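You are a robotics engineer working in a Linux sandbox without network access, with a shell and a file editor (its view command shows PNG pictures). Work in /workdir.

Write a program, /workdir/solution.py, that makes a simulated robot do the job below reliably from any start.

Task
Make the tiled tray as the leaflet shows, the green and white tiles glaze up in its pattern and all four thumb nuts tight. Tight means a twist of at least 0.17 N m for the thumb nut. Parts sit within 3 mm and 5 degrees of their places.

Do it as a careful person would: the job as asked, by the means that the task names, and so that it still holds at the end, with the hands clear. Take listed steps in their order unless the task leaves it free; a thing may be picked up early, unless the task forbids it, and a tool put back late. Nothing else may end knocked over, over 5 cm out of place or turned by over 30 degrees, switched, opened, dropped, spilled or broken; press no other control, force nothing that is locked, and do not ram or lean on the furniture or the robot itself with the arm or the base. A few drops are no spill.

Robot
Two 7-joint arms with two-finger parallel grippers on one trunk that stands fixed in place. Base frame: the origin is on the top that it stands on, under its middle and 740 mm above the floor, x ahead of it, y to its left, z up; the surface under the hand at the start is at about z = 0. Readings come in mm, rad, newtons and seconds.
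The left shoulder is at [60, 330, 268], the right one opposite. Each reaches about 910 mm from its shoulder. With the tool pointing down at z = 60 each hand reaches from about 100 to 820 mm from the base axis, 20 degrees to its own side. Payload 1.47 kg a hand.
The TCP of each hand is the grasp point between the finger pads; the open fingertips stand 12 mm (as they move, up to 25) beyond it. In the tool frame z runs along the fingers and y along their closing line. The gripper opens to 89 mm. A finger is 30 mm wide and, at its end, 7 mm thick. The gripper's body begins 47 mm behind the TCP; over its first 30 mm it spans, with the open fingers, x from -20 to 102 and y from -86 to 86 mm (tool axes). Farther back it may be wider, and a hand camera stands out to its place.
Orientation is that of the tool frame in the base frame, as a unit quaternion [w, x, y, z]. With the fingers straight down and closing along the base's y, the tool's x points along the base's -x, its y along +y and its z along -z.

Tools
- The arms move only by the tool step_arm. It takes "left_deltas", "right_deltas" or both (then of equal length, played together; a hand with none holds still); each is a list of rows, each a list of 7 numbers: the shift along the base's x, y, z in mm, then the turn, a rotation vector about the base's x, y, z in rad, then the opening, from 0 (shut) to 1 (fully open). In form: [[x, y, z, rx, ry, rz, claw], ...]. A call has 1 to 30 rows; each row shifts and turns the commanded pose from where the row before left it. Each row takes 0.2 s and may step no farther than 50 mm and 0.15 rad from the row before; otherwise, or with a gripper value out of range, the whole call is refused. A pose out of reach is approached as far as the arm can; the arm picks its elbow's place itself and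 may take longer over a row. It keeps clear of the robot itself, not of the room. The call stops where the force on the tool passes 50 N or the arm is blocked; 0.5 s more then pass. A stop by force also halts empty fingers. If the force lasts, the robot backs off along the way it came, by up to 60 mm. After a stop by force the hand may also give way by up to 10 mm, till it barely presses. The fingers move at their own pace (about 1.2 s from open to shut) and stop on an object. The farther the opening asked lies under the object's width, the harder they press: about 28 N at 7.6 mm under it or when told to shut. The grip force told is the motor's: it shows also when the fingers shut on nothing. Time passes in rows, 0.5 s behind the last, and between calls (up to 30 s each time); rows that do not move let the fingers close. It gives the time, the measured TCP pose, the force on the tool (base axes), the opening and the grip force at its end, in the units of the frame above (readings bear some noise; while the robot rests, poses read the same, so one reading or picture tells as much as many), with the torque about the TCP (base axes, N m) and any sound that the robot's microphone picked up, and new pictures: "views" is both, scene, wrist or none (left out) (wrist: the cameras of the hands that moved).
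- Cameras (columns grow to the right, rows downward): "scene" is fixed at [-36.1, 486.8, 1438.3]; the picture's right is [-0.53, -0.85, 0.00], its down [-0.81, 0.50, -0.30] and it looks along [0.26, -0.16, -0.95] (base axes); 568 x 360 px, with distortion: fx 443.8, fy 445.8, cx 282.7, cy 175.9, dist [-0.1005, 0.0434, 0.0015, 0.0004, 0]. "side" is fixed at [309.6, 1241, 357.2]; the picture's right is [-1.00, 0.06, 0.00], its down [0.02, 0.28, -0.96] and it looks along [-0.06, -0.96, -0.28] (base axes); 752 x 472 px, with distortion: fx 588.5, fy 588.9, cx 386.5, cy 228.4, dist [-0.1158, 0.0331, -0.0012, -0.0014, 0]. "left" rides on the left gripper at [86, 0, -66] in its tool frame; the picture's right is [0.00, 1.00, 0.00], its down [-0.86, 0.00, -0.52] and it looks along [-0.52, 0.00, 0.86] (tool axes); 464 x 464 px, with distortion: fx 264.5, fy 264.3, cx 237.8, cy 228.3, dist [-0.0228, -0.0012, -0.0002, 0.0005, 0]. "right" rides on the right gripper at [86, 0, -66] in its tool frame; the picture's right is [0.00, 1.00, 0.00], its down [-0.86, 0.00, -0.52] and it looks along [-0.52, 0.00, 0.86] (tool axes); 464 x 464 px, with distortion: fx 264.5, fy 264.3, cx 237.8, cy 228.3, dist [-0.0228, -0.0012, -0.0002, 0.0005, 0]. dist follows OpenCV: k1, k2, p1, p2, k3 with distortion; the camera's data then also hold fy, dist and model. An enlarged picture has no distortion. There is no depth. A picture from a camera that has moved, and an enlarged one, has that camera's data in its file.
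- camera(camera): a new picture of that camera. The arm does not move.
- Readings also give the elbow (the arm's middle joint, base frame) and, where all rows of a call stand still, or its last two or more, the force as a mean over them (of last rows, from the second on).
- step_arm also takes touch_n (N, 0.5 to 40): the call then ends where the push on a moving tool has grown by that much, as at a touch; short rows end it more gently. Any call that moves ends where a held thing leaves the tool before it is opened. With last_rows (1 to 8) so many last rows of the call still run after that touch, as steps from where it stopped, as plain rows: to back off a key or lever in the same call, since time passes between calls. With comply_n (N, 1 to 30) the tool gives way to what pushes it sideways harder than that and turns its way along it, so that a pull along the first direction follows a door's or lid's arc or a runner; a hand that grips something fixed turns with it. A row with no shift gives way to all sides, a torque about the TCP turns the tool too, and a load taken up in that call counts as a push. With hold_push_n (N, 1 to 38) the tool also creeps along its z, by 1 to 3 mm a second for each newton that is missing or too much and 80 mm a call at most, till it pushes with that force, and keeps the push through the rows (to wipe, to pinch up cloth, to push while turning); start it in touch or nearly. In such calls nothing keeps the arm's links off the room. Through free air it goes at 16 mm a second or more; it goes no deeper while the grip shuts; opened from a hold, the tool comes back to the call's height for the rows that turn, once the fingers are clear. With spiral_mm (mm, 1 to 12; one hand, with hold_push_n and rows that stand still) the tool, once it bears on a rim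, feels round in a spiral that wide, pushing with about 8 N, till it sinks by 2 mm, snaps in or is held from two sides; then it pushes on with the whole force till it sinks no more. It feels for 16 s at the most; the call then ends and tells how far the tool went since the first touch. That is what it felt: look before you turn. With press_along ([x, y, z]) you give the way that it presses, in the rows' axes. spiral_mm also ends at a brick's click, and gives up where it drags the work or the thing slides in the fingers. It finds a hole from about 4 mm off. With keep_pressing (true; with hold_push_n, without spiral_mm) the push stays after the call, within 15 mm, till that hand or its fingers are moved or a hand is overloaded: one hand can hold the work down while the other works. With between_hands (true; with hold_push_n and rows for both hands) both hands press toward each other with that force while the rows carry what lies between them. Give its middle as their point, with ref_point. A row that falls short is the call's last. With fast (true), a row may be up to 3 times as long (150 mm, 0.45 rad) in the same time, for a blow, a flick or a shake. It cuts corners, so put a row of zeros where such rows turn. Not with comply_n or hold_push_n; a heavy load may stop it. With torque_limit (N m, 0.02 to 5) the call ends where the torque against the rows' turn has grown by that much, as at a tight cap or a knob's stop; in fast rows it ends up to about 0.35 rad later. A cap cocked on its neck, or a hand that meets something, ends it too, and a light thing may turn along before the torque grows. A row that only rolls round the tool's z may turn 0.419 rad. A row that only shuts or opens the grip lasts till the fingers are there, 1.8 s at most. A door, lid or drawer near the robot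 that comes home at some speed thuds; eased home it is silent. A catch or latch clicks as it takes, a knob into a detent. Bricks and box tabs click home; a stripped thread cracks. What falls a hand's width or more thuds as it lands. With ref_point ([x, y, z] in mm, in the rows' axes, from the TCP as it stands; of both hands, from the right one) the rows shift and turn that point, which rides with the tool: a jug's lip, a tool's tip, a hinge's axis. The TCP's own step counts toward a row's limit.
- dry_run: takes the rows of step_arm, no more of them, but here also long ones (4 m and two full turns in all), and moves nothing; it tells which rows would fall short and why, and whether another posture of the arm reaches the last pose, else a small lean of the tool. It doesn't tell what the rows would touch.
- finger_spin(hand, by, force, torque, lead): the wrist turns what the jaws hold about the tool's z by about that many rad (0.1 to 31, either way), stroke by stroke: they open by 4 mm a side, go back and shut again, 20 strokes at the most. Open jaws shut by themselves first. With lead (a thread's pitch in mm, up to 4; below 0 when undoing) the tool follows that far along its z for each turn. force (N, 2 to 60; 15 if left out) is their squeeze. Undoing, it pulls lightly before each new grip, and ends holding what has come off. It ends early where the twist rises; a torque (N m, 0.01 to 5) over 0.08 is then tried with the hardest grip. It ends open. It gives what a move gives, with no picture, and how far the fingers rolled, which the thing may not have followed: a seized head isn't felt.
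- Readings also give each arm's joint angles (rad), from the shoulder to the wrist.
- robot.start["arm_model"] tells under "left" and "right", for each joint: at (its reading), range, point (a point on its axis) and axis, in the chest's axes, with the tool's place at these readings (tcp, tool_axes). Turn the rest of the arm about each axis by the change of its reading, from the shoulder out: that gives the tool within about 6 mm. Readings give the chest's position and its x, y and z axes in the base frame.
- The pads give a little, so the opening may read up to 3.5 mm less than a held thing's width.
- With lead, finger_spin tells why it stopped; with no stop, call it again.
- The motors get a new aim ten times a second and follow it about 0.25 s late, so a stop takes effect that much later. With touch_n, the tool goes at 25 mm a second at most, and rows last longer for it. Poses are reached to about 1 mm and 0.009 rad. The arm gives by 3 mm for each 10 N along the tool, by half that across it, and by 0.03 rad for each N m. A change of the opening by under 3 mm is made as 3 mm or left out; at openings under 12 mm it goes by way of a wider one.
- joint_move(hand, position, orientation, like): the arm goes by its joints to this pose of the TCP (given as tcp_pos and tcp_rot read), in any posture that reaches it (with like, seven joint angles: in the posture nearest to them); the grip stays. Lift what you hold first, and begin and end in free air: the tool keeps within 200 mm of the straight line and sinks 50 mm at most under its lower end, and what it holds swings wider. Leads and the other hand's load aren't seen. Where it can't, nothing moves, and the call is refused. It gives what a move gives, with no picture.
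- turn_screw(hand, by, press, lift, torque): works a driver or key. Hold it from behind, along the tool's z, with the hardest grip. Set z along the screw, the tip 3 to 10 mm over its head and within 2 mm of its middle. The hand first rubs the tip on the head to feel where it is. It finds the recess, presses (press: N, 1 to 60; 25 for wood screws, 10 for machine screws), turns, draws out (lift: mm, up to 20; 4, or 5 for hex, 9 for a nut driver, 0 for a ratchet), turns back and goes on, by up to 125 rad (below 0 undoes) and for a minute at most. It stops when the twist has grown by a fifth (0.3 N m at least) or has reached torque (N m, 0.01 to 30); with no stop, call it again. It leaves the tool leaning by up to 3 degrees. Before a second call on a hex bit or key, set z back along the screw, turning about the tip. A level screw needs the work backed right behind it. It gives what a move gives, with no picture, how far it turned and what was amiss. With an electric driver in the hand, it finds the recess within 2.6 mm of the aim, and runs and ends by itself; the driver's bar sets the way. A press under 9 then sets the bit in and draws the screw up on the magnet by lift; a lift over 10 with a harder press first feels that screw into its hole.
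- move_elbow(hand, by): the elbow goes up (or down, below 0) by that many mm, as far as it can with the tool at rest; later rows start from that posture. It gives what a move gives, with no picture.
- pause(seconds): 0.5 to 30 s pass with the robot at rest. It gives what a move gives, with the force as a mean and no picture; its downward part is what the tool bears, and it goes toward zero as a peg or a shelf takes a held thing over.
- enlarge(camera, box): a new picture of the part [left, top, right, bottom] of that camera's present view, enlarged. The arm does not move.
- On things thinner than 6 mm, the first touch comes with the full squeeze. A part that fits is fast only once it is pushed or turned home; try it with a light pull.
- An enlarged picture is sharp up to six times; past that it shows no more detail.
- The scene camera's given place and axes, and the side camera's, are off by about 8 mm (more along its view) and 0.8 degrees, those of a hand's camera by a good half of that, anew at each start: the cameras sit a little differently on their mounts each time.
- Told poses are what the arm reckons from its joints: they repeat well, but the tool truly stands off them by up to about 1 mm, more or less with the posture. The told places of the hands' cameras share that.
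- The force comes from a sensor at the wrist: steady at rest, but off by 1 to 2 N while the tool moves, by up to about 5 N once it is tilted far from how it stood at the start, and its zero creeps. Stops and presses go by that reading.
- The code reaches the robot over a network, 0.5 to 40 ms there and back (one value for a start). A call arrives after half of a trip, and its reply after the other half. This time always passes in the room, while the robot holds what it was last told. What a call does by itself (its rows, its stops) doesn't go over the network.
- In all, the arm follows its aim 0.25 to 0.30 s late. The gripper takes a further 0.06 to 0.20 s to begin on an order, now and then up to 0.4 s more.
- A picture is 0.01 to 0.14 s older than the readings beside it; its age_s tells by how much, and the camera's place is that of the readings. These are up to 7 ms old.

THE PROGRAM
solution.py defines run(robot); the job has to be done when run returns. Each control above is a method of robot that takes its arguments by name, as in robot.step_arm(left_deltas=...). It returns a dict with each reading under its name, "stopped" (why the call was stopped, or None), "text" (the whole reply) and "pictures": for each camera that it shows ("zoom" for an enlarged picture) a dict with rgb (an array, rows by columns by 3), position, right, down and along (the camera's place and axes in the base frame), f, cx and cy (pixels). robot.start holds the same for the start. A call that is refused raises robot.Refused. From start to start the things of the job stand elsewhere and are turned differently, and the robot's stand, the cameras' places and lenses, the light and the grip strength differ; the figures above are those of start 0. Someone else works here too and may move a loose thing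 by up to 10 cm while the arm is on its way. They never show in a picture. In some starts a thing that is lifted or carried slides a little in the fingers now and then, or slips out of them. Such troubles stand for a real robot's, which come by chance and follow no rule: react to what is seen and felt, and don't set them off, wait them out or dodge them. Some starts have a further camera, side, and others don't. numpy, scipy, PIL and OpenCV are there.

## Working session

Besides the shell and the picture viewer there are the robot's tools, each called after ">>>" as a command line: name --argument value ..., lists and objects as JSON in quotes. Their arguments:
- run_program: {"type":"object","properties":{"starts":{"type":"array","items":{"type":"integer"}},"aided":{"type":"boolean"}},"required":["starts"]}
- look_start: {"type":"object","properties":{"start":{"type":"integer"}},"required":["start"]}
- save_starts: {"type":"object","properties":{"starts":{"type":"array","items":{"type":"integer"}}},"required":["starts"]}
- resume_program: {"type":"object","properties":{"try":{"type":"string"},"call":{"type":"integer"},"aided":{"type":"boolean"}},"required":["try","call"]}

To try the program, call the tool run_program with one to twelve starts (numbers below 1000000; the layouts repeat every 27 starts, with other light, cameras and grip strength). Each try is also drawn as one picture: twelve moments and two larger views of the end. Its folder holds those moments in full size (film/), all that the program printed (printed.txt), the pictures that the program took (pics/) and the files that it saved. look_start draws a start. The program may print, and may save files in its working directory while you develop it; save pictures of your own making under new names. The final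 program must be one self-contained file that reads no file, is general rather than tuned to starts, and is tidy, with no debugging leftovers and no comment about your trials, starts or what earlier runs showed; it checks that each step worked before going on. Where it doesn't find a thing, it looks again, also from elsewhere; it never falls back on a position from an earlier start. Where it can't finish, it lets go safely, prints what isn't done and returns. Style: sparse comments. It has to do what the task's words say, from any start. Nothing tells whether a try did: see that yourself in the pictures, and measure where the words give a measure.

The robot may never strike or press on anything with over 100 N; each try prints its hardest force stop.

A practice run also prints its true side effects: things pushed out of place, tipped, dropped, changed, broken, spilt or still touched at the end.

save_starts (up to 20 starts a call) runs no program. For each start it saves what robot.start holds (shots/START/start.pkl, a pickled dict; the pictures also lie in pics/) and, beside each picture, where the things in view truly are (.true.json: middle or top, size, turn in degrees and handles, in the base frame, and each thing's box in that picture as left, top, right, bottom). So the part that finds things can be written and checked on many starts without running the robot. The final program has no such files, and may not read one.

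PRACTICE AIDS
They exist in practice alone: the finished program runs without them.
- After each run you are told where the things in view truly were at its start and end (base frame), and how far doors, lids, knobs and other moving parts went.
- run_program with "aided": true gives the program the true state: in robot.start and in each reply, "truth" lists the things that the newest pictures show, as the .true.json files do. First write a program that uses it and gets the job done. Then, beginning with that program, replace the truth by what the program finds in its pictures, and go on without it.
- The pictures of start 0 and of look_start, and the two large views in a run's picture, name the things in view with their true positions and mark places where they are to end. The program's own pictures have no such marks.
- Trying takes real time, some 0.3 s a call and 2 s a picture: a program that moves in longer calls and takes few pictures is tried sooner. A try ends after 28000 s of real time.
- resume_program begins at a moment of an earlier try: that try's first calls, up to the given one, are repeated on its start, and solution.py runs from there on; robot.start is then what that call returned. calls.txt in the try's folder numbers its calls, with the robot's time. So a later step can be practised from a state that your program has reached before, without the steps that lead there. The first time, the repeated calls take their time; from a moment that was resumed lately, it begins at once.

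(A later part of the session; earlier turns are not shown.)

```bash
cd /workdir && ls && ls src dev keep runs | head -120 && wc -l src/*.py && diff -rq src keep/src_035
```

```text
__pycache__
dev
keep
pics
runs
shots
solution.py
src
start0
dev:
E13.npy
__pycache__
a.png
build.sh
cal.py
cat.py
col.py
dr.py
drops.py
e1.py
e2.py
e3.py
e4.py
e5.py
e6.py
e7.py
ed.py
fake.py
fit0.py
full.py
inject.py
kin0.py
lg
lib0.py
lib1.py
m0.png
m1.png
m2.png
mkres.py
mont.py
quick.py
replay.py
res.py
show.py
sol.py
sol_old.py
t1.py
t10.py
t11.py
t12.py
t13.py
t14.py
t15.py
t16.py
t17.py
t18.py
t19.py
t2.py
t20.py
t21.py
t22.py
t23.py
t24.py
t25.py
t26.py
t27.py
t28.py
t29.py
t3.py
t30.py
t31.py
t32.py
t33.py
t34.py
t35.py
t36.py
t37.py
t38.py
t39.py
t4.py
t40.py
t41.py
t42.py
t43.py
t44.py
t5.py
t6.py
t7.py
t8.py
t9.py
truth.py
tv.py
wrap.py
x1.py

keep:
src_021
src_022
src_024
src_026
src_027
src_028
src_031
src_032
src_035

runs:
002_start1
004_start25
005_start13
006_start13
007_start13
008_start13
009_start23
009_start5
010_start23
010_start5
011_start12
011_start13
011_start16
011_start19
011_start22
011_start6
012_start13
012_start4
013_start1
013_start13
013_start4
014_start13
  567 src/a_vision.py
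  222 src/b_arm.py
  250 src/c_bench.py
  303 src/d_rig.py
  605 src/e_job.py
 1947 total
```

```bash
cd /workdir && cat src/e_job.py
```

```text
# ---------------------------------------------------------------- the job

THREAD, STROKE, TIGHT, WELL_TIGHT = 5.6, 2.05, 0.17, 0.25
ATTEMPTS = 15
MOST_HEEL = 0.96  # beyond it the gripper's knuckle meets the table before the fingertips do


class Step:
    """A part's place on the board, where along it the fingers hold it, and how far off its place it is laid down."""

    def __init__(self, half_turn, kind, place, hold=0, offset=(0, 0)):
        self.kind, self.hold = kind, hold
        self.place = pose(yaw=half_turn * PI) @ pose(*place)
        self.laid = self.place @ pose(*offset)


STEPS = [Step(half_turn, *row) for row in [
    ('long rail', (0, -86.6, BOARD_TOP, 0), -38, (0, 0.6)),
    ('white tile', (-25.6, -25.2, BOARD_TOP, -PI / 2), 20),
    ('green tile', (-50.7, 50.9, BOARD_TOP, PI), 44, (43, 0)),
    ('green tile', (-76.0, -25.3, BOARD_TOP, PI / 2), 0, (0, 13)),
    ('short rail', (111.6, 0, BOARD_TOP, PI / 2), -14, (0, 0.6)),
    ('thumb nut', (111, 86, RAIL_TOP, 0)),
    ('thumb nut', (111, -86, RAIL_TOP, 0)),
] for half_turn in (0, 1)]


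def turns(kind):
    """The turns that leave a part of that kind looking the same."""
    return np.arange(12) * PI / 6 if kind == 'thumb nut' else (0, PI)


def grip_for(kind, shift=0.0, lean=0.0, heel=0.0):
    """The tool's pose in the part's frame; it leans about its y and heels about the part's length."""
    tips = max(FINGERTIPS[kind], 2 + 15 * abs(np.sin(lean)), 18 * abs(np.sin(heel)))
    return tool_pose(shift, 0, tips, 0) @ tipped(heel, lean) @ pose(z=-tip_reach(size_of(kind)[1]))


def all_grips(kind):
    """Every grip that can carry the part, with how much less it is liked than the plain one."""
    end = max(size_of(kind)[0] / 2 - 6, 10)
    ways = itertools.product({0, -0.35 * end, 0.35 * end, -0.7 * end, 0.7 * end}, (0, -0.25, 0.25, -0.45, 0.45))
    return sorted([(0.006 * abs(shift) + 1.2 * abs(lean), grip_for(kind, shift, lean)) for shift, lean in ways],
                  key=lambda way: way[0])


def fouling(T, gap, clutter):
    return ramp(box_distance(finger_boxes(gap), apply(inv(T), clutter)).min(initial=9), 2.5, 0)


def righting(part, turn, grip):
    """What a grip on a toppled part leaves to be desired, and the grip to put it down with so that it rolls back."""
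    x, y, z = part.toppled @ (part.T @ pose(yaw=turn))[:3, :3]
    shift, lean = apply(grip, [0, 0, tip_reach(part.size[1])])[0], np.arcsin(grip[2, 0])
    if part.material != BRASS:
        heel = 0 if part.is_tile else np.clip(-np.arctan2(y, z), -MOST_HEEL, MOST_HEEL)
        return 3 * abs(lean * heel), grip_for(part.kind, shift, lean, heel)
    wanted = wrap(-np.arctan2(x, z) - 1) + 1
    final = np.clip(lean + wanted, -0.45, 1.05)
    dislike = 2 * abs(y) + 2 * max(min(abs(wanted), 1.3) - abs(final - lean), 0) + ramp(abs(lean), 0.25, 0.4)
    return dislike, grip_for(part.kind, shift, final)


class Assembly(Rig):
    def __init__(self, robot):
        super().__init__(robot)
        self.tight = set()

    def misplacement(self, step, part):
        """How far the part is off its place in mm; a degree of turn counts as 0.7 mm."""
        off = inv(self.bench.board.T @ step.place) @ part.T
        return max(norm(off[:2, 3]), np.degrees(abs(wrap(yaw_of(off), PI))) * 0.7)

    # ------------------------------------------------------------ choosing grips

    def placings(self, step):
        """The ways to put the part in: risk, arm, grip, and the part's turn on its place."""
        body = outfit(size_of(step.kind)[1] + 8)
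        for arm, turn in itertools.product(self.arms, turns(step.kind)):
            grip = grip_for(step.kind, step.hold * (np.cos(turn) if 'tile' in step.kind else 1))
            T = self.bench.board.T @ step.laid @ pose(yaw=turn) @ grip
            rolls = np.linspace(0, STROKE, 4) if step.kind == 'thumb nut' else [0]
            yield max(self.risk(arm, T @ pose(yaw=roll), body) for roll in rolls), arm, grip, turn

    def picking(self, arm, part, grip):
        """The risk of taking the part with that grip, and the best way to do it."""
        others, options = [p for p in self.bench.parts if p is not part], [(HOPELESS, None)]
        for (dislike, play), turn in itertools.product(((0, 9), (0.15, 4)), turns(part.kind)):
            dislike += 2.5 * sum(norm(spot - part.centre) < 10 for spot in self.failed_picks)
            if part.toppled is not None:
                dislike += righting(part, turn, grip)[0]
            if dislike < cheapest(options)[0]:
                T, gap = part.T @ pose(yaw=turn) @ grip, part.size[1] + 2 * play
                risk = max(self.risk(arm, T, outfit(gap), others), self.risk(arm, T @ pose(z=-70), outfit(gap)))
                risk += fouling(T, gap, part.clutter)
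                options.append((risk + dislike + 0.3 * self.effort(arm, T), (arm, part, grip, turn, gap)))
        return cheapest(options)

    def any_picking(self, part):
        options = [(HOPELESS, None)]
        for (dislike, grip), arm in itertools.product(all_grips(part.kind), self.arms):
            if dislike < cheapest(options)[0]:
                risk, way = self.picking(arm, part, grip)
                options.append((risk + dislike, way))
        return cheapest(options)

    def free_spot(self, arm, takers, keep_off):
        """The tool's pose that lays its load on bare table where one of the takers can pick it up, or else back."""
        bench, kind, size = self.bench, arm.load.kind, arm.load.size
        room, body = bench.room(keep_off), arm.outfit()
        spine = np.outer(np.linspace(-0.5, 0.5, 7), [size[0] - size[1], 0, 0])
        spots = []
        for cell in bench.cells[::3, ::3][room[::3, ::3] > size[1] / 2 + 12]:
            reach = [norm((cell - a.shoulder)[:2]) for a in (arm, takers[0][0])]
            rough = 0.0006 * norm(cell - arm.T[:3, 3]) + ramp(max(reach), 560, 720) + ramp(min(reach), 290, 200)
            for yaw in np.arange(12) * PI / 6 if rough < 2 else []:
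                T = pose(*cell[:2], 0, yaw_of(arm.T) + yaw)
                margin = bench.read(room, apply(T, spine)).min() - size[1] / 2
                if margin > 12:
                    spots.append((rough + 0.4 * ramp(margin, 45, 22) + 0.02 * abs(wrap(yaw)), T))
        options = [(HOPELESS, arm.taken_at)]
        for rough, T in sorted(spots, key=lambda spot: spot[0])[:1500]:
            if rough + 0.15 < cheapest(options)[0]:
                tool = T @ inv(arm.grasp)
                points, tilt = apply(tool, body), tilt_of(tool)
                risk = rough + max(self.risk(arm, tool, body, bench.parts), self.risk(arm, raised(tool, 70), body))
                risk += ramp(bench.read(room, points[points[:, 2] < 25 + 40 * tilt ** 2]).min(), 15, 5)
                risk += 8 * tilt ** 2 * self.effort(arm, tool)
                if risk < cheapest(options)[0]:
                    taking = min(self.picking(taker, Part(kind, T), grip)[0] for taker, grip in takers)
                    options.append((risk + min(taking, 4), tool))
        return cheapest(options)[1]

    # ------------------------------------------------------------ handling

    def pick(self, arm, part, grip, turn, gap):
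        bench, upright = self.bench, part.toppled is None
        part.T = part.T @ pose(yaw=turn)
        self.travel(arm, part.T @ grip @ pose(z=-70), gap)
        if part not in self.study(arm.look(), part):
            bench.forget(part)
            raise Mishap(f'the {part.kind} is no longer where it was')
        if upright:
            bench.settle(part)
        target = part.T @ grip
        self.failed_picks.append(part.centre)
        arm.line(raised(target, 55))
        arm.sink(raised(target, 34))
        arm.sink(raised(target, 22))
        if arm.touch(target, 0, 4, 4) > 2.5:
            part.trust = GLIMPSED
            raise Mishap(f'the fingers found no room beside the {part.kind}')
        if abs(arm.grip(part.size[1] - 10) - part.size[1] + 0.5) > (3 if upright else 7):
            bench.forget(part)
            raise Mishap(f'the fingers missed the {part.kind}')
        self.failed_picks.pop()
        bench.loose.remove(part)
        arm.load, arm.grasp, arm.taken_at = part, inv(grip if upright else righting(part, 0, grip)[1]), target
        self.rise(arm)
        if not arm.holds():
            raise Mishap(f'the {part.kind} slipped out of the fingers')

    def gauge_load(self, arm):
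        """Measures how the load sits in the fingers; gives the picture."""
        view, part = arm.look(), arm.load
        if not arm.holds():
            raise Mishap(f'the {part.kind} slipped out of the fingers')
        freedom = [3, 1, 2, 0.002, 0.05, 0.002] if part.material == BRASS else [8, 1, 3, 0.005, 0.1, 0.01]
        trials = [(0.45, part.T)]
        for reach in (3, 6, 12):
            if cheapest(trials)[0] > 0.12:
                part.T = trials[0][1]
                doubt = 1 - fit([view], [part], self.bench.parts, freedom, reach).support
                trials.append((doubt + 0.01 * norm(difference(trials[0][1], part.T)), part.T))
        part.T = cheapest(trials)[1]
        arm.grasp = inv(view.tool) @ part.T
        return view

    def release(self, arm, play):
        T = arm.T @ arm.grasp
        part, arm.load = Part(arm.load.kind, pose(*T[:3, 3], yaw_of(T))), None
        arm.follow([arm.T] * 3, [part.size[1] + 2 * play] * 3)
        return part

    def set_aside(self, arm, takers=None, keep_off=()):
        upright = arm.load.toppled is None
        if upright:
            self.gauge_load(arm)
        target = self.free_spot(arm, takers or [(arm, grip_for(arm.load.kind))], keep_off)
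        self.travel(arm, target)
        arm.sink(raised(target, 16))
        arm.touch(target, 6, 1.5)
        part = self.release(arm, 8 if upright or arm.load.is_tile else 2)
        part.trust = SURVEYED if upright else GLIMPSED
        self.bench.settle(part)
        self.bench.loose.append(part)
        arm.line(pose(*-18 * arm.T[:2, 2]) @ arm.T, 1.5)  # a heeled hand's upper finger rolls the part upright
        self.rise(arm)

    def move_aside(self, part, takers=None, keep_off=()):
        _, way = self.any_picking(part)
        if not way:
            part.trust = GLIMPSED
            if not self.loosen(part) and not self.shove(part):
                self.remove_neighbour(part)
            raise Mishap(f'neither hand can take the {part.kind}')
        self.pick(*way)
        self.set_aside(way[0], takers, keep_off)

    def remove_neighbour(self, part):
        neighbours = [p for p in self.bench.loose if p is not part and clearance(part.points(10), [p]) < 25]
        _, way = cheapest([(HOPELESS, None)] + [self.any_picking(p) for p in neighbours])
        if way:
            self.pick(*way)
            self.set_aside(way[0])

    def clear_away(self, hinders, keep_off=()):
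        """Moves the loose parts that hinder aside, the uppermost first."""
        for _ in STEPS:
            if parts := [part for part in self.bench.loose if hinders(part)]:
                self.move_aside(max(parts, key=lambda part: part.centre[2]), keep_off=keep_off)

    def loosen(self, part):
        """Slides a level part away from what keeps the fingers off it; False if that would not help."""
        if part.material == BRASS or tilt_of(part.T) > 0.12:
            return False
        start, others = part.T, [p for p in self.bench.parts if p is not part]
        room, options = min(clearance(part.points(10), others), 0), [(HOPELESS, start)]
        for direction in RING[::6]:
            for length in (12, 24, 36):
                part.T = start @ pose(*length * direction)
                if clearance(part.points(10), others) < room - 2 or part.distance(part.clutter - [0, 0, 5]).min(initial=9) < -2:
                    break
                options.append((self.any_picking(part)[0] + 0.01 * length, part.T))
        part.T, goal = start, cheapest(options)[1]
        if goal is not start:
            self.drag(part, between(start, goal, 3, 0.02))
        return goal is not start

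    def shove(self, part):
        """Pushes a part along with the shut fingers, off what it leans on; False if they can't get behind it."""
        others, room = [p for p in self.bench.parts if p is not part], self.bench.room(())
        options = [(HOPELESS, None, None, None)]
        for arm, turn, quarter in itertools.product(self.arms, turns(part.kind), range(4)):
            behind, ahead = apply(part.T @ pose(yaw=turn), [[-part.size[0] / 2 - 22, 0, 0], [part.size[0] / 2 + 40, 0, 0]])
            T = tool_pose(*behind[:2], max(behind[2], 0) + 2 + tip_reach(0), yaw_of(part.T) + turn + quarter * PI / 2)
            motion = pose(*50 * unit((ahead - behind)[:2]))
            risk = max(self.risk(arm, at, outfit(0), others) + fouling(at, 0, part.clutter) for at in (T, motion @ T))
            options.append((risk + self.effort(arm, T) + ramp(self.bench.read(room, ahead[None])[0], 40, 0), arm, T, motion))
        _, arm, T, motion = cheapest(options)
        if arm:
            self.travel(arm, T, 0)
            arm.touch(T, 0, 4)
            arm.shift(z=0.7)
            arm.line(motion @ arm.T, 4, touch_n=6)
            self.rise(arm)
            part.T = pose(*0.8 * motion[:2, 3]) @ part.T
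        return arm is not None

    def drag(self, part, path):
        """Slides a tile or rail along the path by pressing the spread fingertips on it."""
        gap, motion, options = 56, path[-1] @ inv(part.T), []
        for arm, turn in itertools.product(self.arms, (PI / 2, -PI / 2)):
            T = part.T @ tool_pose(0, 0, part.size[2] + tip_reach(gap), turn)
            risk = max(self.risk(arm, T, outfit(gap), self.bench.rails), self.risk(arm, motion @ T, outfit(gap)))
            options.append((risk + self.effort(arm, T), arm, T))
        _, arm, T = cheapest(options)
        self.travel(arm, T, gap)
        arm.sink(raised(T, 6))
        if abs(arm.touch(T, 4, 0.7)) > 3:
            raise Mishap(f'the {part.kind} is not at the height that was expected')
        arm.shift(z=-1.7)
        arm.follow([stage @ inv(part.T) @ arm.T for stage in path])
        part.T = path[-1]
        self.rise(arm)

    def hauling(self, goal):
        """The risk of sliding the tray there by one of its rails, and the arm, the rail and the tool's pose for it."""
        motion, body, options = goal @ inv(self.bench.board.T), outfit(32), []
        for arm, rail, shift, turn in itertools.product(self.arms, self.bench.rails, (-50, 0, 50), (0, PI)):
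            T = rail.T @ pose(z=1.5, yaw=turn) @ grip_for('short rail', shift)
            risk = max(self.risk(arm, T, body, self.bench.loose), self.risk(arm, motion @ T, body))
            options.append((risk + self.effort(arm, T) + 0.002 * abs(shift), arm, rail, T))
        return cheapest(options)

    def haul(self, goal):
        bench, (_, arm, rail, T) = self.bench, self.hauling(goal)
        motion = goal @ inv(bench.board.T)
        self.travel(arm, T, 32)
        self.make_way(arm, [motion @ T])
< truncated lines 293-302 >
...---------------------------------------------------- the steps

    def position_tray(self, step):
        """Slides the tray to where the hands can work on it, if it lies awkwardly for the step."""
        bench, start = self.bench, self.bench.board.T
        later = [other for other in STEPS if other not in bench.placed and other is not step]

        def sweep(move):
            return [Part('board', advanced(start, move * share)) for share in (0.25, 0.5, 0.75, 1)]

        def in_the_way(move, parts, margin=8):
            return [p for p in parts if clearance(p.points(20), sweep(move)) < margin]

        def awkwardness(T):
            bench.move_tray(T)
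            now, *risks = [cheapest(self.placings(other))[0] for other in [step, *later]]
            bench.move_tray(start)
            return 1.2 * now + min(max(risks, default=0) + 0.2 * sum(risks), 1.7)

        if not bench.rails or cheapest(self.placings(step))[0] < 0.8:
            return
        options = [(awkwardness(start), None)]
        moves = [np.array([x, y, 0, 0, 0, yaw]) for x, y in itertools.product(range(-180, 181, 30), repeat=2)
                 for yaw in (0, -0.4, 0.4)]
        for move in sorted(moves, key=norm)[1:]:
            goal = advanced(start, move)
            trouble = 0.5 + 0.003 * apart(start, goal)
            if trouble < cheapest(options)[0] and not in_the_way(move, bench.rests, 22):
                trouble += ramp(bench.hazard(Part('board', goal).points(20)).max(), -40, -10)
                trouble += sum(0.3 + p.size[0] / 400 for p in in_the_way(move, bench.loose)) + 0.5 * self.hauling(goal)[0]
                if trouble < cheapest(options)[0]:
                    options.append((trouble + awkwardness(goal), move))
        move = cheapest(options)[1]
        if move is not None:
            self.clear_away(lambda part: in_the_way(move, [part]), sweep(move))
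            self.haul(advanced(start, move))
            self.inspect()

    def choose_first_side(self):
        """The pattern is the same after a half turn, so the long rail that is easier to place may go first."""
        first, second = (cheapest(self.placings(step))[0] for step in STEPS[:2])
        if second < first:
            self.bench.move_tray(self.bench.board.T @ pose(yaw=PI))

    def adopt(self, step):
        """Counts a part that has fallen into the step's place as placed; so too a tile that can only be slid there."""
        bench = self.bench
        for part in bench.lying(step.kind):
            if bench.board.distance(part.centre) < 25 and part.toppled is None:
                off = inv(bench.board.T @ step.place) @ part.T
                if part.is_tile:
                    fits = norm(off[:2, 3]) < 55 and abs(wrap(yaw_of(off), PI)) < 0.3 or self.any_picking(part)[0] > 3
                else:
                    fits = norm(off[:2, 3]) < 2
                if fits and tilt_of(off) < 0.06 and off[2, 3] < 3 + THREAD * (part.material == BRASS):
                    bench.loose.remove(part)
                    bench.placed[step] = part
                    return True
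        return False

    def clear_site(self, step):
        bench = self.bench
        site = Part(step.kind, bench.board.T @ step.laid)
        needed = np.vstack([site.points(8), apply(site.T @ grip_for(step.kind, step.hold), outfit(site.size[1] + 10))])
        self.clear_away(lambda part: clearance(needed, [part]) < 5 or bench.is_heaped(part))

    def fetch(self, step):
        """Picks up a part for the step, first passing it on if no one grip can both take and place it."""
        for count in range(1, 8):
            self.take_stock([step.kind], 1 if self.bench.lying(step.kind) else 10)
            parts, placings = self.bench.lying(step.kind), sorted(self.placings(step), key=lambda way: way[0])
            if not parts:
                raise Mishap(f'no {step.kind} was found')
            if placings[0][0] > HOPELESS:
                raise Mishap(f"neither hand reaches the {step.kind}'s place")
            options, upright = [(2 * HOPELESS, None, 0)], [p for p in parts if p.toppled is None]
            for arm in self.arms:
                for (risk, _, grip, turn), part in itertools.product([w for w in placings if w[1] is arm][:2], upright):
                    pick_risk, way = self.picking(arm, part, grip)
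                    options.append((risk + pick_risk, way, turn))
            risk, way, turn = cheapest(options)
            relay = placings[0][0] + 0.9 * count
            if risk > relay:
                relay_risk, relay_part = cheapest((self.any_picking(p)[0], p) for p in parts)
                if risk > relay + relay_risk or not way:
                    self.move_aside(relay_part, [placings[0][1:3]])
                    continue
            self.pick(*way)
            return way[0], turn
        raise Mishap(f'the {step.kind} could not be taken in a way that suits its place')

    def line_up(self, arm, site):
        """Looks at load and tray together; gives the tool's pose that puts the load on the site."""
        beside = pose(*-30 * unit(site[:2, 3])) @ site @ pose(x=-16 * (arm.load.material == WOOD))
        self.travel(arm, self.bench.board.T @ beside @ inv(arm.grasp))
        if not self.bench.track(self.gauge_load(arm)):
            self.relocate_tray()
            self.travel(arm, self.bench.board.T @ beside @ inv(arm.grasp))
            if not self.bench.track(self.gauge_load(arm), 3, 0.5):
                raise Mishap('the tray is not where it was last seen')
        target = self.bench.board.T @ site @ inv(arm.grasp)
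        fingers = apply(raised(target, 3), outfit(arm.load.size[1] + 4))
        if tilt_of(target) > 0.2 or clearance(fingers, self.bench.tray) < 0:
            raise Mishap(f'the {arm.load.kind} has slid too far in the fingers')
        return target

    def seat(self, arm, step, target):
        """Lowers a rail or tile, feeling for the way in; True if it went all the way down."""
        for radius in (0, 0.8) if arm.load.is_tile else (0, 0.8, 1.4, 2.0, 1.4):
            if radius:
                arm.circle(radius)
            if arm.touch(target, 3, 1.2) < 3.5:
                self.gauge_load(arm)
                if arm.load.top - step.place[2, 3] - arm.load.size[2] < (4 if arm.load.is_tile else 8):
                    if not arm.load.is_tile:
                        arm.shift(*1.6 * unit(arm.load.centre - self.bench.board.centre)[:2])
                    return True
        return False

    def start_thread(self, arm, target):
        """Sets the nut on the stud and gives it a first turn; True if it then withstands a light pull."""
        weight = arm.reading('contact_force')[2]
        if arm.touch(target, -2, 0.5, 2) > STUD_TOP - RAIL_TOP + 3:
            return False
        arm.shift(z=-0.7)
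        nut = arm.T @ arm.grasp
        arm.follow([nut @ pose(z=-a / (2 * PI), yaw=-a) @ inv(arm.grasp) for a in np.linspace(0, STROKE, 15)[1:]])
        for pull, back in ((2.2, 1.5), (1.8, 3.3)):
            arm.shift(z=pull)
            if weight - arm.reading('contact_force')[2] > 1.3:
                arm.shift(z=-back)
                return True
        return False

    def put_in(self, step):
        bench = self.bench
        arm, turn = self.fetch(step)
        site = step.laid @ pose(yaw=turn)
        for offset in ((0, 0), (0, 0), (0, 1), (0.9, -0.5), (-0.9, -0.5)):
            target = self.line_up(arm, site @ pose(*offset))
            arm.line(self.lifted(arm, target), 10)
            arm.hover(target, STUD_TOP + 4 - step.place[2, 3])
            if self.start_thread(arm, target) if step.kind == 'thumb nut' else self.seat(arm, step, target):
                part = bench.placed[step] = self.release(arm, 3 if 'tile' in step.kind else 4)
                part.T[2, 3] = BOARD_TOP
                if not part.is_tile:
                    part.T = raised(bench.board.T @ step.place, THREAD * (part.material == BRASS))
                return arm, bench.board.T @ site
        raise Mishap(f'the {step.kind} does not go into its place')

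    def tighten(self, step, arm=None, site=None):
        """Runs the nut down with quick strokes, and tightens it with ones that feel the torque."""
        nut, grip = self.bench.placed[step], grip_for(step.kind)
        shut, free = 16, 29
        if arm:
            start = site @ grip
            arm.roll_to(raised(start, 3))
        else:
            _, arm, _, turn = cheapest(self.placings(step))
            start = self.bench.board.T @ step.place @ pose(yaw=turn) @ grip
            self.travel(arm, start, free + 6)
            arm.line(raised(start, 5), 5)
        arm.line(start)
        arm.grip(shut)
        arc = [pose(z=a / (2 * PI), yaw=a) for a in np.linspace(0, STROKE, 6)]
        stroke, gaps = arc[1:] + arc[::-1] + arc[:1], [shut] * 5 + [free] * 6 + [shut]
        for _ in range(int((nut.T[2, 3] - RAIL_TOP - 1.3) * PI / STROKE)):
            if abs(arm.reading('opening') - 2 * NUT_RADIUS) > 3:
                raise Mishap('the fingers lost the thumb nut')
            nut.T = raised(nut.T, -STROKE / PI)
            if not arm.follow([arm.T @ T for T in stroke * 2], gaps * 2, torque_limit=0.12):
                break
        for count in range(24):
            if abs(wrap(yaw_of(arm.T) - yaw_of(start))) > 0.1:
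                arm.grip(max(free, arm.gap))
                arm.roll_to(start)
            slipping = count > 7 and count % 2
            if arm.wring(1.2, TIGHT + 0.003 * (23 - count)) if slipping else arm.spin(STROKE, WELL_TIGHT):
                nut.T = self.bench.board.T @ step.place
                self.tight.add(step)
                return
        raise Mishap('the thumb nut does not get tight')

    def inspect(self):
        """Measures where the tiles lie in the tray, and checks that nothing is missing from it."""
        bench, views = self.bench, []
        doubtful = list(bench.placed.values())
        for roll in (None, 1.6, -1.6):
            views.append(self.look_at(bench.board.centre, CLOSE, roll=roll))
            if not bench.track(views[-1]):
                self.relocate_tray()
                continue
            doubtful = [part for part in doubtful if not bench.confirm(views[-1], part)]
            self.study(views[-1])
            if not doubtful:
                return
        for part in doubtful:
            buried = clearance(part.points(10) + [0, 0, 9], bench.loose) < 5
            glints = part.material == BRASS and max(colour_match(view, part, bench.parts)[0] for view in views) > 0.5
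            if not buried and not glints:
                bench.forget(part)
                raise Mishap(f'a {part.kind} is not in its place')

    def slide(self, step, place):
        """Slides the step's tile toward that place on the board; False if it is hemmed in."""
        tile, aim = self.bench.placed[step], self.bench.board.T @ place
        goal = advanced(tile.T, [*(aim - tile.T)[:2, 3], 0, 0, 0, wrap(yaw_of(aim) - yaw_of(tile.T), PI)])
        path = self.bench.slideway(tile, goal)
        if apart(path[-1], goal) > max(apart(tile.T, goal) - 2, 1):
            return False
        self.drag(tile, path)
        return True

    def stray_tiles(self, allowed):
        return [step for step in STEPS if 'tile' in step.kind and step in self.bench.placed
                and self.misplacement(step, self.bench.placed[step]) >= allowed]

    def true_up(self):
        """Slides the tiles to their places; if they block each other, the outer ones are first drawn back."""
        for allowed in (1.4, 1.6, 1.8, 2.0, 2.0, 2.2, 2.2, 2.4):
            self.inspect()
            if not self.stray_tiles(allowed):
                return
            if not any(self.slide(step, step.place) for step in self.stray_tiles(allowed)):
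                for step in reversed(self.stray_tiles(0)):
                    self.slide(step, step.laid)
        raise Mishap('a tile does not slide to its place')

    def build(self, steps):
        for step in steps:
            hand = ()
            if step not in self.bench.placed:
                self.tight.discard(step)
                if not self.adopt(step):
                    self.clear_site(step)
                    if self.stray_tiles(2.5):
                        self.true_up()
                    self.position_tray(step)
                    self.clear_site(step)
                    hand = self.put_in(step)
                if step in self.stray_tiles(5):
                    self.slide(step, step.place)
            if step.kind == 'thumb nut' and step not in self.tight:
                self.tighten(step, *hand)
        self.true_up()

    # ------------------------------------------------------------ mishaps

    def free_hands(self):
        for arm in self.arms:
            if arm.load and not arm.holds():
                arm.load.T = arm.T @ arm.grasp
                self.bench.forget(arm.load)
                arm.load = None
            if not arm.load and arm.reading('grasp_force') > 4:
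                arm.grip(min(arm.reading('opening') + 8, FULL_GAP))
            self.rise(arm)
        for arm in self.arms:
            if arm.load:
                self.set_aside(arm)

    def insist(self, action, *arguments):
        self.failed_aims, self.failed_picks = [], []
        for attempt in range(ATTEMPTS):
            try:
                if attempt:
                    self.free_hands()
                    if all(arm.calibrated for arm in self.arms):
                        if not self.bench.track(self.look_at(self.bench.board.centre, CLOSE)):
                            self.relocate_tray()
                        self.take_stock()
                        self.inspect()
                return action(*arguments)
            except (Mishap, self.robot.Refused) as trouble:
                if attempt == ATTEMPTS - 1:
                    raise
                if self.aim:
                    self.failed_aims += [self.aim] * (3 if isinstance(trouble, Blocked) else 1)

    def withdraw(self):
        try:
            self.free_hands()
        finally:
            for arm in self.arms:
                if arm.load:
                    arm.line(raised(arm.T, -arm.T[2, 3]), 3, touch_n=3)
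                    self.release(arm, 6)
                arm.line(raised(arm.T, max(CLOSE - arm.T[2, 3], 0)))


def run(robot):
    job = Assembly(robot)
    try:
        job.insist(job.survey)
        job.choose_first_side()
        for count in range(1, len(STEPS) + 1):
            job.insist(job.build, STEPS[:count])
    except (Mishap, robot.Refused) as trouble:
        left = [step.kind for step in STEPS if step not in (job.tight if step.kind == 'thumb nut' else job.bench.placed)]
        print(f'The tray is not finished: {trouble}. Still to be fitted: {", ".join(left) or "nothing"}.')
    try:
        job.withdraw()
    except (Mishap, robot.Refused) as trouble:
        print(f'The hands may not be clear: {trouble}.')
```

```bash
cd /workdir && cat dev/x1.py; echo ------; cat dev/build.sh; echo ------; cat dev/t44.py; echo -----; cat dev/wrap.py; echo -----; cat dev/full.py; echo ----; cat dev/inject.py
```

```text
def run(robot):
    st=robot.start
    class R:
        def __getattr__(s,n): return getattr(robot,n)
    r=R(); pic=robot.camera(camera='left')
    r.start={**st,'pictures':pic['pictures'],'arm_model':{'left':{'point':[[60,330,0]],'axis':[[0,0,-1]]}}}
    a=Arm(r,'left'); a.gap=8
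    def show(tag):
        T=[t for t in robot.camera(camera='left').get('truth') or [] if t['name']=='short rail' and norm(t['centre']-a.T[:3,3])<100]
        print(tag,a.T[:3,3],a.reading('opening'),a.reading('contact_force'),[(t['centre'],t['tilt']) for t in T])
    show('held')
    a.touch(raised(a.T,-16),6,1.5); show('touch')
    a.follow([a.T]*3,[22]*3); show('open')
    for i in range(5): a.line(pose(*-3*a.T[:2,2])@a.T,2); show("back")
------
#!/bin/bash
cd /workdir; cat src/[a-z]_*.py > dev/sol.py; python3 -m py_compile dev/sol.py || exit 1
if [ "$1" = final ]; then cp dev/sol.py solution.py; else cat dev/sol.py dev/wrap.py "$@" > solution.py; fi; python3 -m py_compile solution.py
------
import glob,re,sys
for f in sorted(glob.glob('/workdir/runs/%s*/out.txt'%sys.argv[1])):
    L=open(f).read().split('\n'); out=[]; pick=None; pend=None
    for l in L:
        if ' pick ' in l:
            if pend: out.append(pend+'?'); pend=None
            pick=re.search(r'pick . (\w+)\(.*?\) \((.*?),',l)
        m=re.search(r'touch .* t5\d.\d\) 6 -> (\S+)',l)
        if m and pick and pick[1]!='tn': pend='%s:%s%+.0f/%.1f'%(l.split()[0],pick[1],float(pick[2]),float(m[1]))
        if pend and 'RECOG' in l: t=re.search(r'TILT(\d+)',l); out.append(pend+('T'+t[1] if t else ' ok')); pend=None
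    if out: print(f.split('/')[3],' | '.join(out))
-----


import pickle, traceback, sys, os, zlib, base64
np.set_printoptions(precision=1, suppress=True, linewidth=220)
DEV = dict(skip_tighten=False, steps=None, out='out.txt')
class Spy:
    def __init__(s, robot):
        s.r, s.start, s.Refused, s.rec, s.clock, s.truth, s.snaps = robot, robot.start, robot.Refused, [], 0, None, {}
        s.states = {}
        if DEV.get('state'): s.start = {**s.start, **DEV['state']['start']}
    def __getattr__(s, name):
        def call(**k):
            try: r = getattr(s.r, name)(**k)
            except s.Refused as e:
                s.rec.append((name, k, str(e))); P('REFUSED', name, str(e)[:300]); raise
            s.rec.append((name, k, r)); s.clock = r.get('clock', s.clock)
            if name == 'camera': s.truth = r.get('truth')
            st = r.get('stopped')
            if st and 'as much as was asked' not in st: P('STOP', name, st[:160])
            for key in r:
                if ' hand ' in key or (key == 'sound' and r[key]): P('KEY', key, r[key])
            return r
        return call
DEPTH = [0]
def P(*a): print('%4d %4.0f' % (len(SPY.rec), SPY.clock), ' ' * DEPTH[0], *a, file=OUT, flush=True)
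def fT(T):
    e = np.degrees([yaw_of(T), tilt_of(T)])
    return '(%.1f,%.1f,%.1f|%.1f%s)' % (*T[:3, 3], e[0], ' t%.1f' % e[1] if e[1] > .3 else '')
def F(a):
    if isinstance(a, Arm): return a.name[0].upper()
    if isinstance(a, Part): return ''.join(w[0] for w in a.kind.split()) + fT(a.T)
    if isinstance(a, Step): return 'S%d' % STEPS.index(a)
    if isinstance(a, View): return 'view'
    if isinstance(a, np.ndarray) and a.shape == (4, 4): return fT(a)
    if isinstance(a, (list, tuple)): return '[' + ' '.join(F(x) for x in (a if len(a) < 5 else a[-1:])) + ']'
    if isinstance(a, float): return '%.2f' % a
    return str(a)[:40]
def trace(cls, name, before=True, after=False, extra=None):
    f = getattr(cls, name)
    def g(self, *a, **k):
        if before: P(name, *map(F, a), *[F(v) for v in k.values()])
        DEPTH[0] += 1; del FITS[:]
        try: r = f(self, *a, **k)
        except Mishap as e:
            if not getattr(e, 'told', 0): P('MISHAP', e); e.told = 1; MISHAPS.append('%d:%s' % (len(SPY.rec), e))
            raise
        finally: DEPTH[0] -= 1
        if after: P(name, *([] if before else map(F, a[:2])), '->', F(r), extra(self, *a) if extra else '')
        return r
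    setattr(cls, name, g)
FITS, MISHAPS, EXAMS = [], [], []
_fit = fit
def fit(*a):
    r = _fit(*a); FITS.append('%.2f/%.2f/%.2f' % r[:3]); return r
_fm = fit_mount
def fit_mount(*a):
    E, s = _fm(*a); P('mount', difference(np.eye(4), E) * [1, 1, 1, 1000, 1000, 1000], '%.2f' % s, F(a[1]), err(a[1])); return E, s
def err(p):
    T = [t for t in SPY.truth or [] if t['name'].endswith(p.kind)]
    if not T: return ''
    t = min(T, key=lambda t: norm(t['centre'] - p.centre)); d = p.centre - t['centre']
    return 'err%s%s%s' % (d[:2] if p.kind == 'board' else d, '' if 'nut' in p.kind else '%.1f' % wrap(np.degrees(yaw_of(p.T)) - t['yaw'], 180), ' TILT%d' % t['tilt'] if t['tilt'] else '')
_look = Arm.look
def look(arm):
    v = _look(arm); b = JOB.bench
    SPY.snaps[len(SPY.rec)] = dict(name=arm.name, error=arm.error, mount=arm.mount, opening=float(arm.reading('opening')), table=arm.table,
        load=arm.load and (arm.load.kind, arm.load.T), tray=[(p.kind, p.T) for p in b.tray], loose=[(p.kind, p.T) for p in b.loose])
    return v
Arm.look = look
_init = Assembly.__init__
def init(self, robot):
    global JOB
    _init(self, robot); JOB = self
    if DEV.get('state'): restore(self, DEV['state'])
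def state(j):
    b = j.bench; pp = lambda p: (p.kind, p.T)
    return zlib.compress(pickle.dumps(dict(arms=[dict(error=a.error, mount=a.mount, table=a.table, gap=a.gap, calibrated=True) for a in j.arms],
        bench=dict(empty=b.empty, depth=b.depth.astype(np.float32), seen=b.seen, top=b.top, unsearched=b.unsearched), board=pp(b.board),
        start={'arm_model': SPY.start['arm_model'], 'pictures': {h: {k: v for k, v in SPY.start['pictures'][h].items() if k != 'rgb'} for h in ('left', 'right')}},
        placed={STEPS.index(s): pp(p) for s, p in b.placed.items()}, loose=[pp(p) for p in b.loose], rests=[pp(p) for p in b.rests], tight=[STEPS.index(s) for s in j.tight])))
def restore(j, s):
    b = j.bench; vars(b).update(s['bench']); b.board = Part(*s['board']); b.loose = [Part(*p) for p in s['loose']]
    b.placed = {STEPS[i]: Part(*p) for i, p in s['placed'].items()}; j.tight = {STEPS[i] for i in s['tight']}
    for a, d in zip(j.arms, s['arms']): vars(a).update(d)
    j.survey = j.choose_first_side = lambda: None; b.rests = [Part(*p) for p in s.get('rests', s['loose']) if 'tile' in p[0]]
    for p in b.loose: p.trust = SURVEYED
_build = Assembly.build
def build(j, steps):
    if DEV.get('state') and len(steps) <= len(DEV['state']['placed']): return
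    if len(MISHAPS) > DEV.get('cap', 99): raise RuntimeError('cap')
    SPY.states[len(SPY.rec)] = state(j); P('BUILD', len(steps) - 1); return _build(j, steps)
Assembly.build = build
Assembly.__init__ = init
_refresh = Bench.refresh
def refresh(b, view, *a):
    old = list(b.loose); r = _refresh(b, view, *a)
    for p in old:
        if p not in b.loose: P('- gone', F(p), err(p))
    for p in b.loose:
        if p not in old: P('+ new', F(p), err(p))
    return r
Bench.refresh = refresh
_route = Rig.route
def route(j, arm, T, first):
    r = _route(j, arm, T, first); b = arm.outfit(); k = [j.risk(arm, t, b) for t in r[::-2]]; p = arm.polar(T)
    P('go', F(arm), fT(T), 'r%.0f roll%.1f rows%d risk %.2f max %.2f q35 %s elb %.0f' % (p[0], p[3], len(r), k[0], max(k), arm.reading('joint angles')[[2, 4]], norm(arm.reading('elbow') - arm.joints(arm.T)[1]))); return r
Rig.route = route
def hand(a, *_): return 'F%s %s open%.1f' % (a.reading('contact_force'), 'dev%s' % (difference(_[0], a.T)[[0, 1, 5]] * [1, 1, 1000]) if _ and np.ndim(_[0]) else '', a.reading('opening'))
for n in 'pick set_aside move_aside drag haul put_in tighten inspect relocate_tray calibrate find_board free_hands'.split(): trace(Assembly, n)
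trace(Arm, 'touch', False, True, hand); trace(Arm, 'spin', False, True, hand); trace(Arm, 'wring', False, True, hand)
trace(Arm, 'unwind', False, True, lambda a: '%s %s' % (a.reading('joint angles'), fT(a.T))); trace(Arm, 'circle')
trace(Assembly, 'gauge_load', False, True, lambda j, a: '%s grasp%s %s' % (FITS, fT(DOWN @ a.grasp), err(a.load)))
trace(Assembly, 'start_thread', False, True, lambda j, a, *_: hand(a))
trace(Bench, 'track', False, True, lambda b, *_: '%s %s %s' % (FITS, F(b.board), err(b.board)))
trace(Bench, 'confirm', False, True, lambda b, v, p: '%s rel%s %s' % (FITS, fT(inv(b.board.T) @ p.T), err(p)))
trace(Bench, 'forget'); trace(Assembly, "loosen"); trace(Assembly, "shove"); trace(Assembly, 'examine', True, True, lambda j, g: 'clutter %d' % len(j.bench.loose[-1].clutter) if j.bench.loose else '')
trace(Bench, 'rummage', False, True)
_adopt = Assembly.adopt
def adopt(j, s):
    r = _adopt(j, s)
    if r: P('ADOPT', F(s), F(j.bench.placed[s]))
    return r
Assembly.adopt = adopt
_rec = recognise
def recognise(*a):
    s, p = _rec(*a); EXAMS.append(len(SPY.rec)); P('RECOG %.2f' % s, F(p), p.toppled, err(p)); return s, p
_tighten = Assembly.tighten
def tighten(j, step, *a):
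    if DEV['skip_tighten'] and STEPS.index(step) not in DEV.get('but', ()): j.tight.add(step)
    else: return _tighten(j, step, *a)
Assembly.tighten = tighten
def squeeze():
    for n, k, r in SPY.rec:
        for p in (r.get('pictures') or {}).values() if isinstance(r, dict) else ():
            p['rgb'] = cv2.imencode('.jpg', np.asarray(p['rgb']), [cv2.IMWRITE_JPEG_QUALITY, 94, cv2.IMWRITE_JPEG_SAMPLING_FACTOR, cv2.IMWRITE_JPEG_SAMPLING_FACTOR_444])[1].tobytes()
_run = run
def run(robot):
    global SPY, OUT
    SPY, OUT, t = Spy(robot), open(DEV['out'], 'w'), time.time()
    if DEV['steps']: del STEPS[DEV['steps']:]
    try: _run(SPY)
    except Exception:
        P(traceback.format_exc()); print(traceback.format_exc()[-250:])
    finally:
        if DEV['out'] == 'out.txt': squeeze(); pickle.dump((SPY.start, SPY.rec, SPY.snaps), open('rec.pkl', 'wb')); pickle.dump(SPY.states, open('states.pkl', 'wb'))
        print('sim %.0f real %.0f cpu %.0f placed %d tight %d' % (SPY.clock, time.time() - t, time.process_time(), len(JOB.bench.placed), len(JOB.tight)), ' | '.join(m.replace('the ', '') for m in MISHAPS)[:300])
-----
DEV.update(cap=25)
----
DEV.update(skip_tighten=True, cap=45, seed=3)
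INJ = dict(rng=None, rows=None, done=set())
_pick2 = Assembly.pick
def pick2(j, arm, part, *a):
    INJ['rng'] = rng = INJ['rng'] or np.random.default_rng(int(abs(SPY.r.start['left_joint angles'][0]) * 1e3) + DEV.get('seed', 0))
    INJ['rows'] = None
    if len(j.bench.placed) not in INJ['done']:
        INJ['done'].add(len(j.bench.placed)); INJ['rows'] = int(3 + rng.exponential(9))
    return _pick2(j, arm, part, *a)
Assembly.pick = pick2
_follow = Arm.follow
def follow(arm, poses, gaps=None, **o):
    n = INJ['rows']
    if arm.load and n is not None:
        if n < len(poses) or o:
            INJ['rows'] = None; rng = INJ['rng']
            if n and not o: _follow(arm, poses[:n], gaps and gaps[:n])
            if not arm.load.is_tile and rng.random() < .6 and 330 < arm.polar(arm.T)[0] < 560 and clearance(arm.T[None, :3, 3] * [1, 1, 0], JOB.bench.tray) > 30:
                rot = [0, rng.uniform(.3, .7), 0] if arm.load.material == BRASS else [rng.choice([-.6, .6]), 0, 0]
                T = raised(arm.T, 5); _follow(arm, [T @ twist([0, 0, 0, *np.array(rot) * k / 6]) for k in range(1, 7)])
            g = arm.gap; _follow(arm, [arm.T], [arm.load.size[1] + 22]); _follow(arm, [raised(arm.T, 12), raised(arm.T, 25)]); _follow(arm, [arm.T], [g])
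            P('INJECT', arm.load.kind, fT(arm.T)); raise Mishap('X')
        INJ['rows'] -= len(poses)
    return _follow(arm, poses, gaps, **o)
Arm.follow = follow
```

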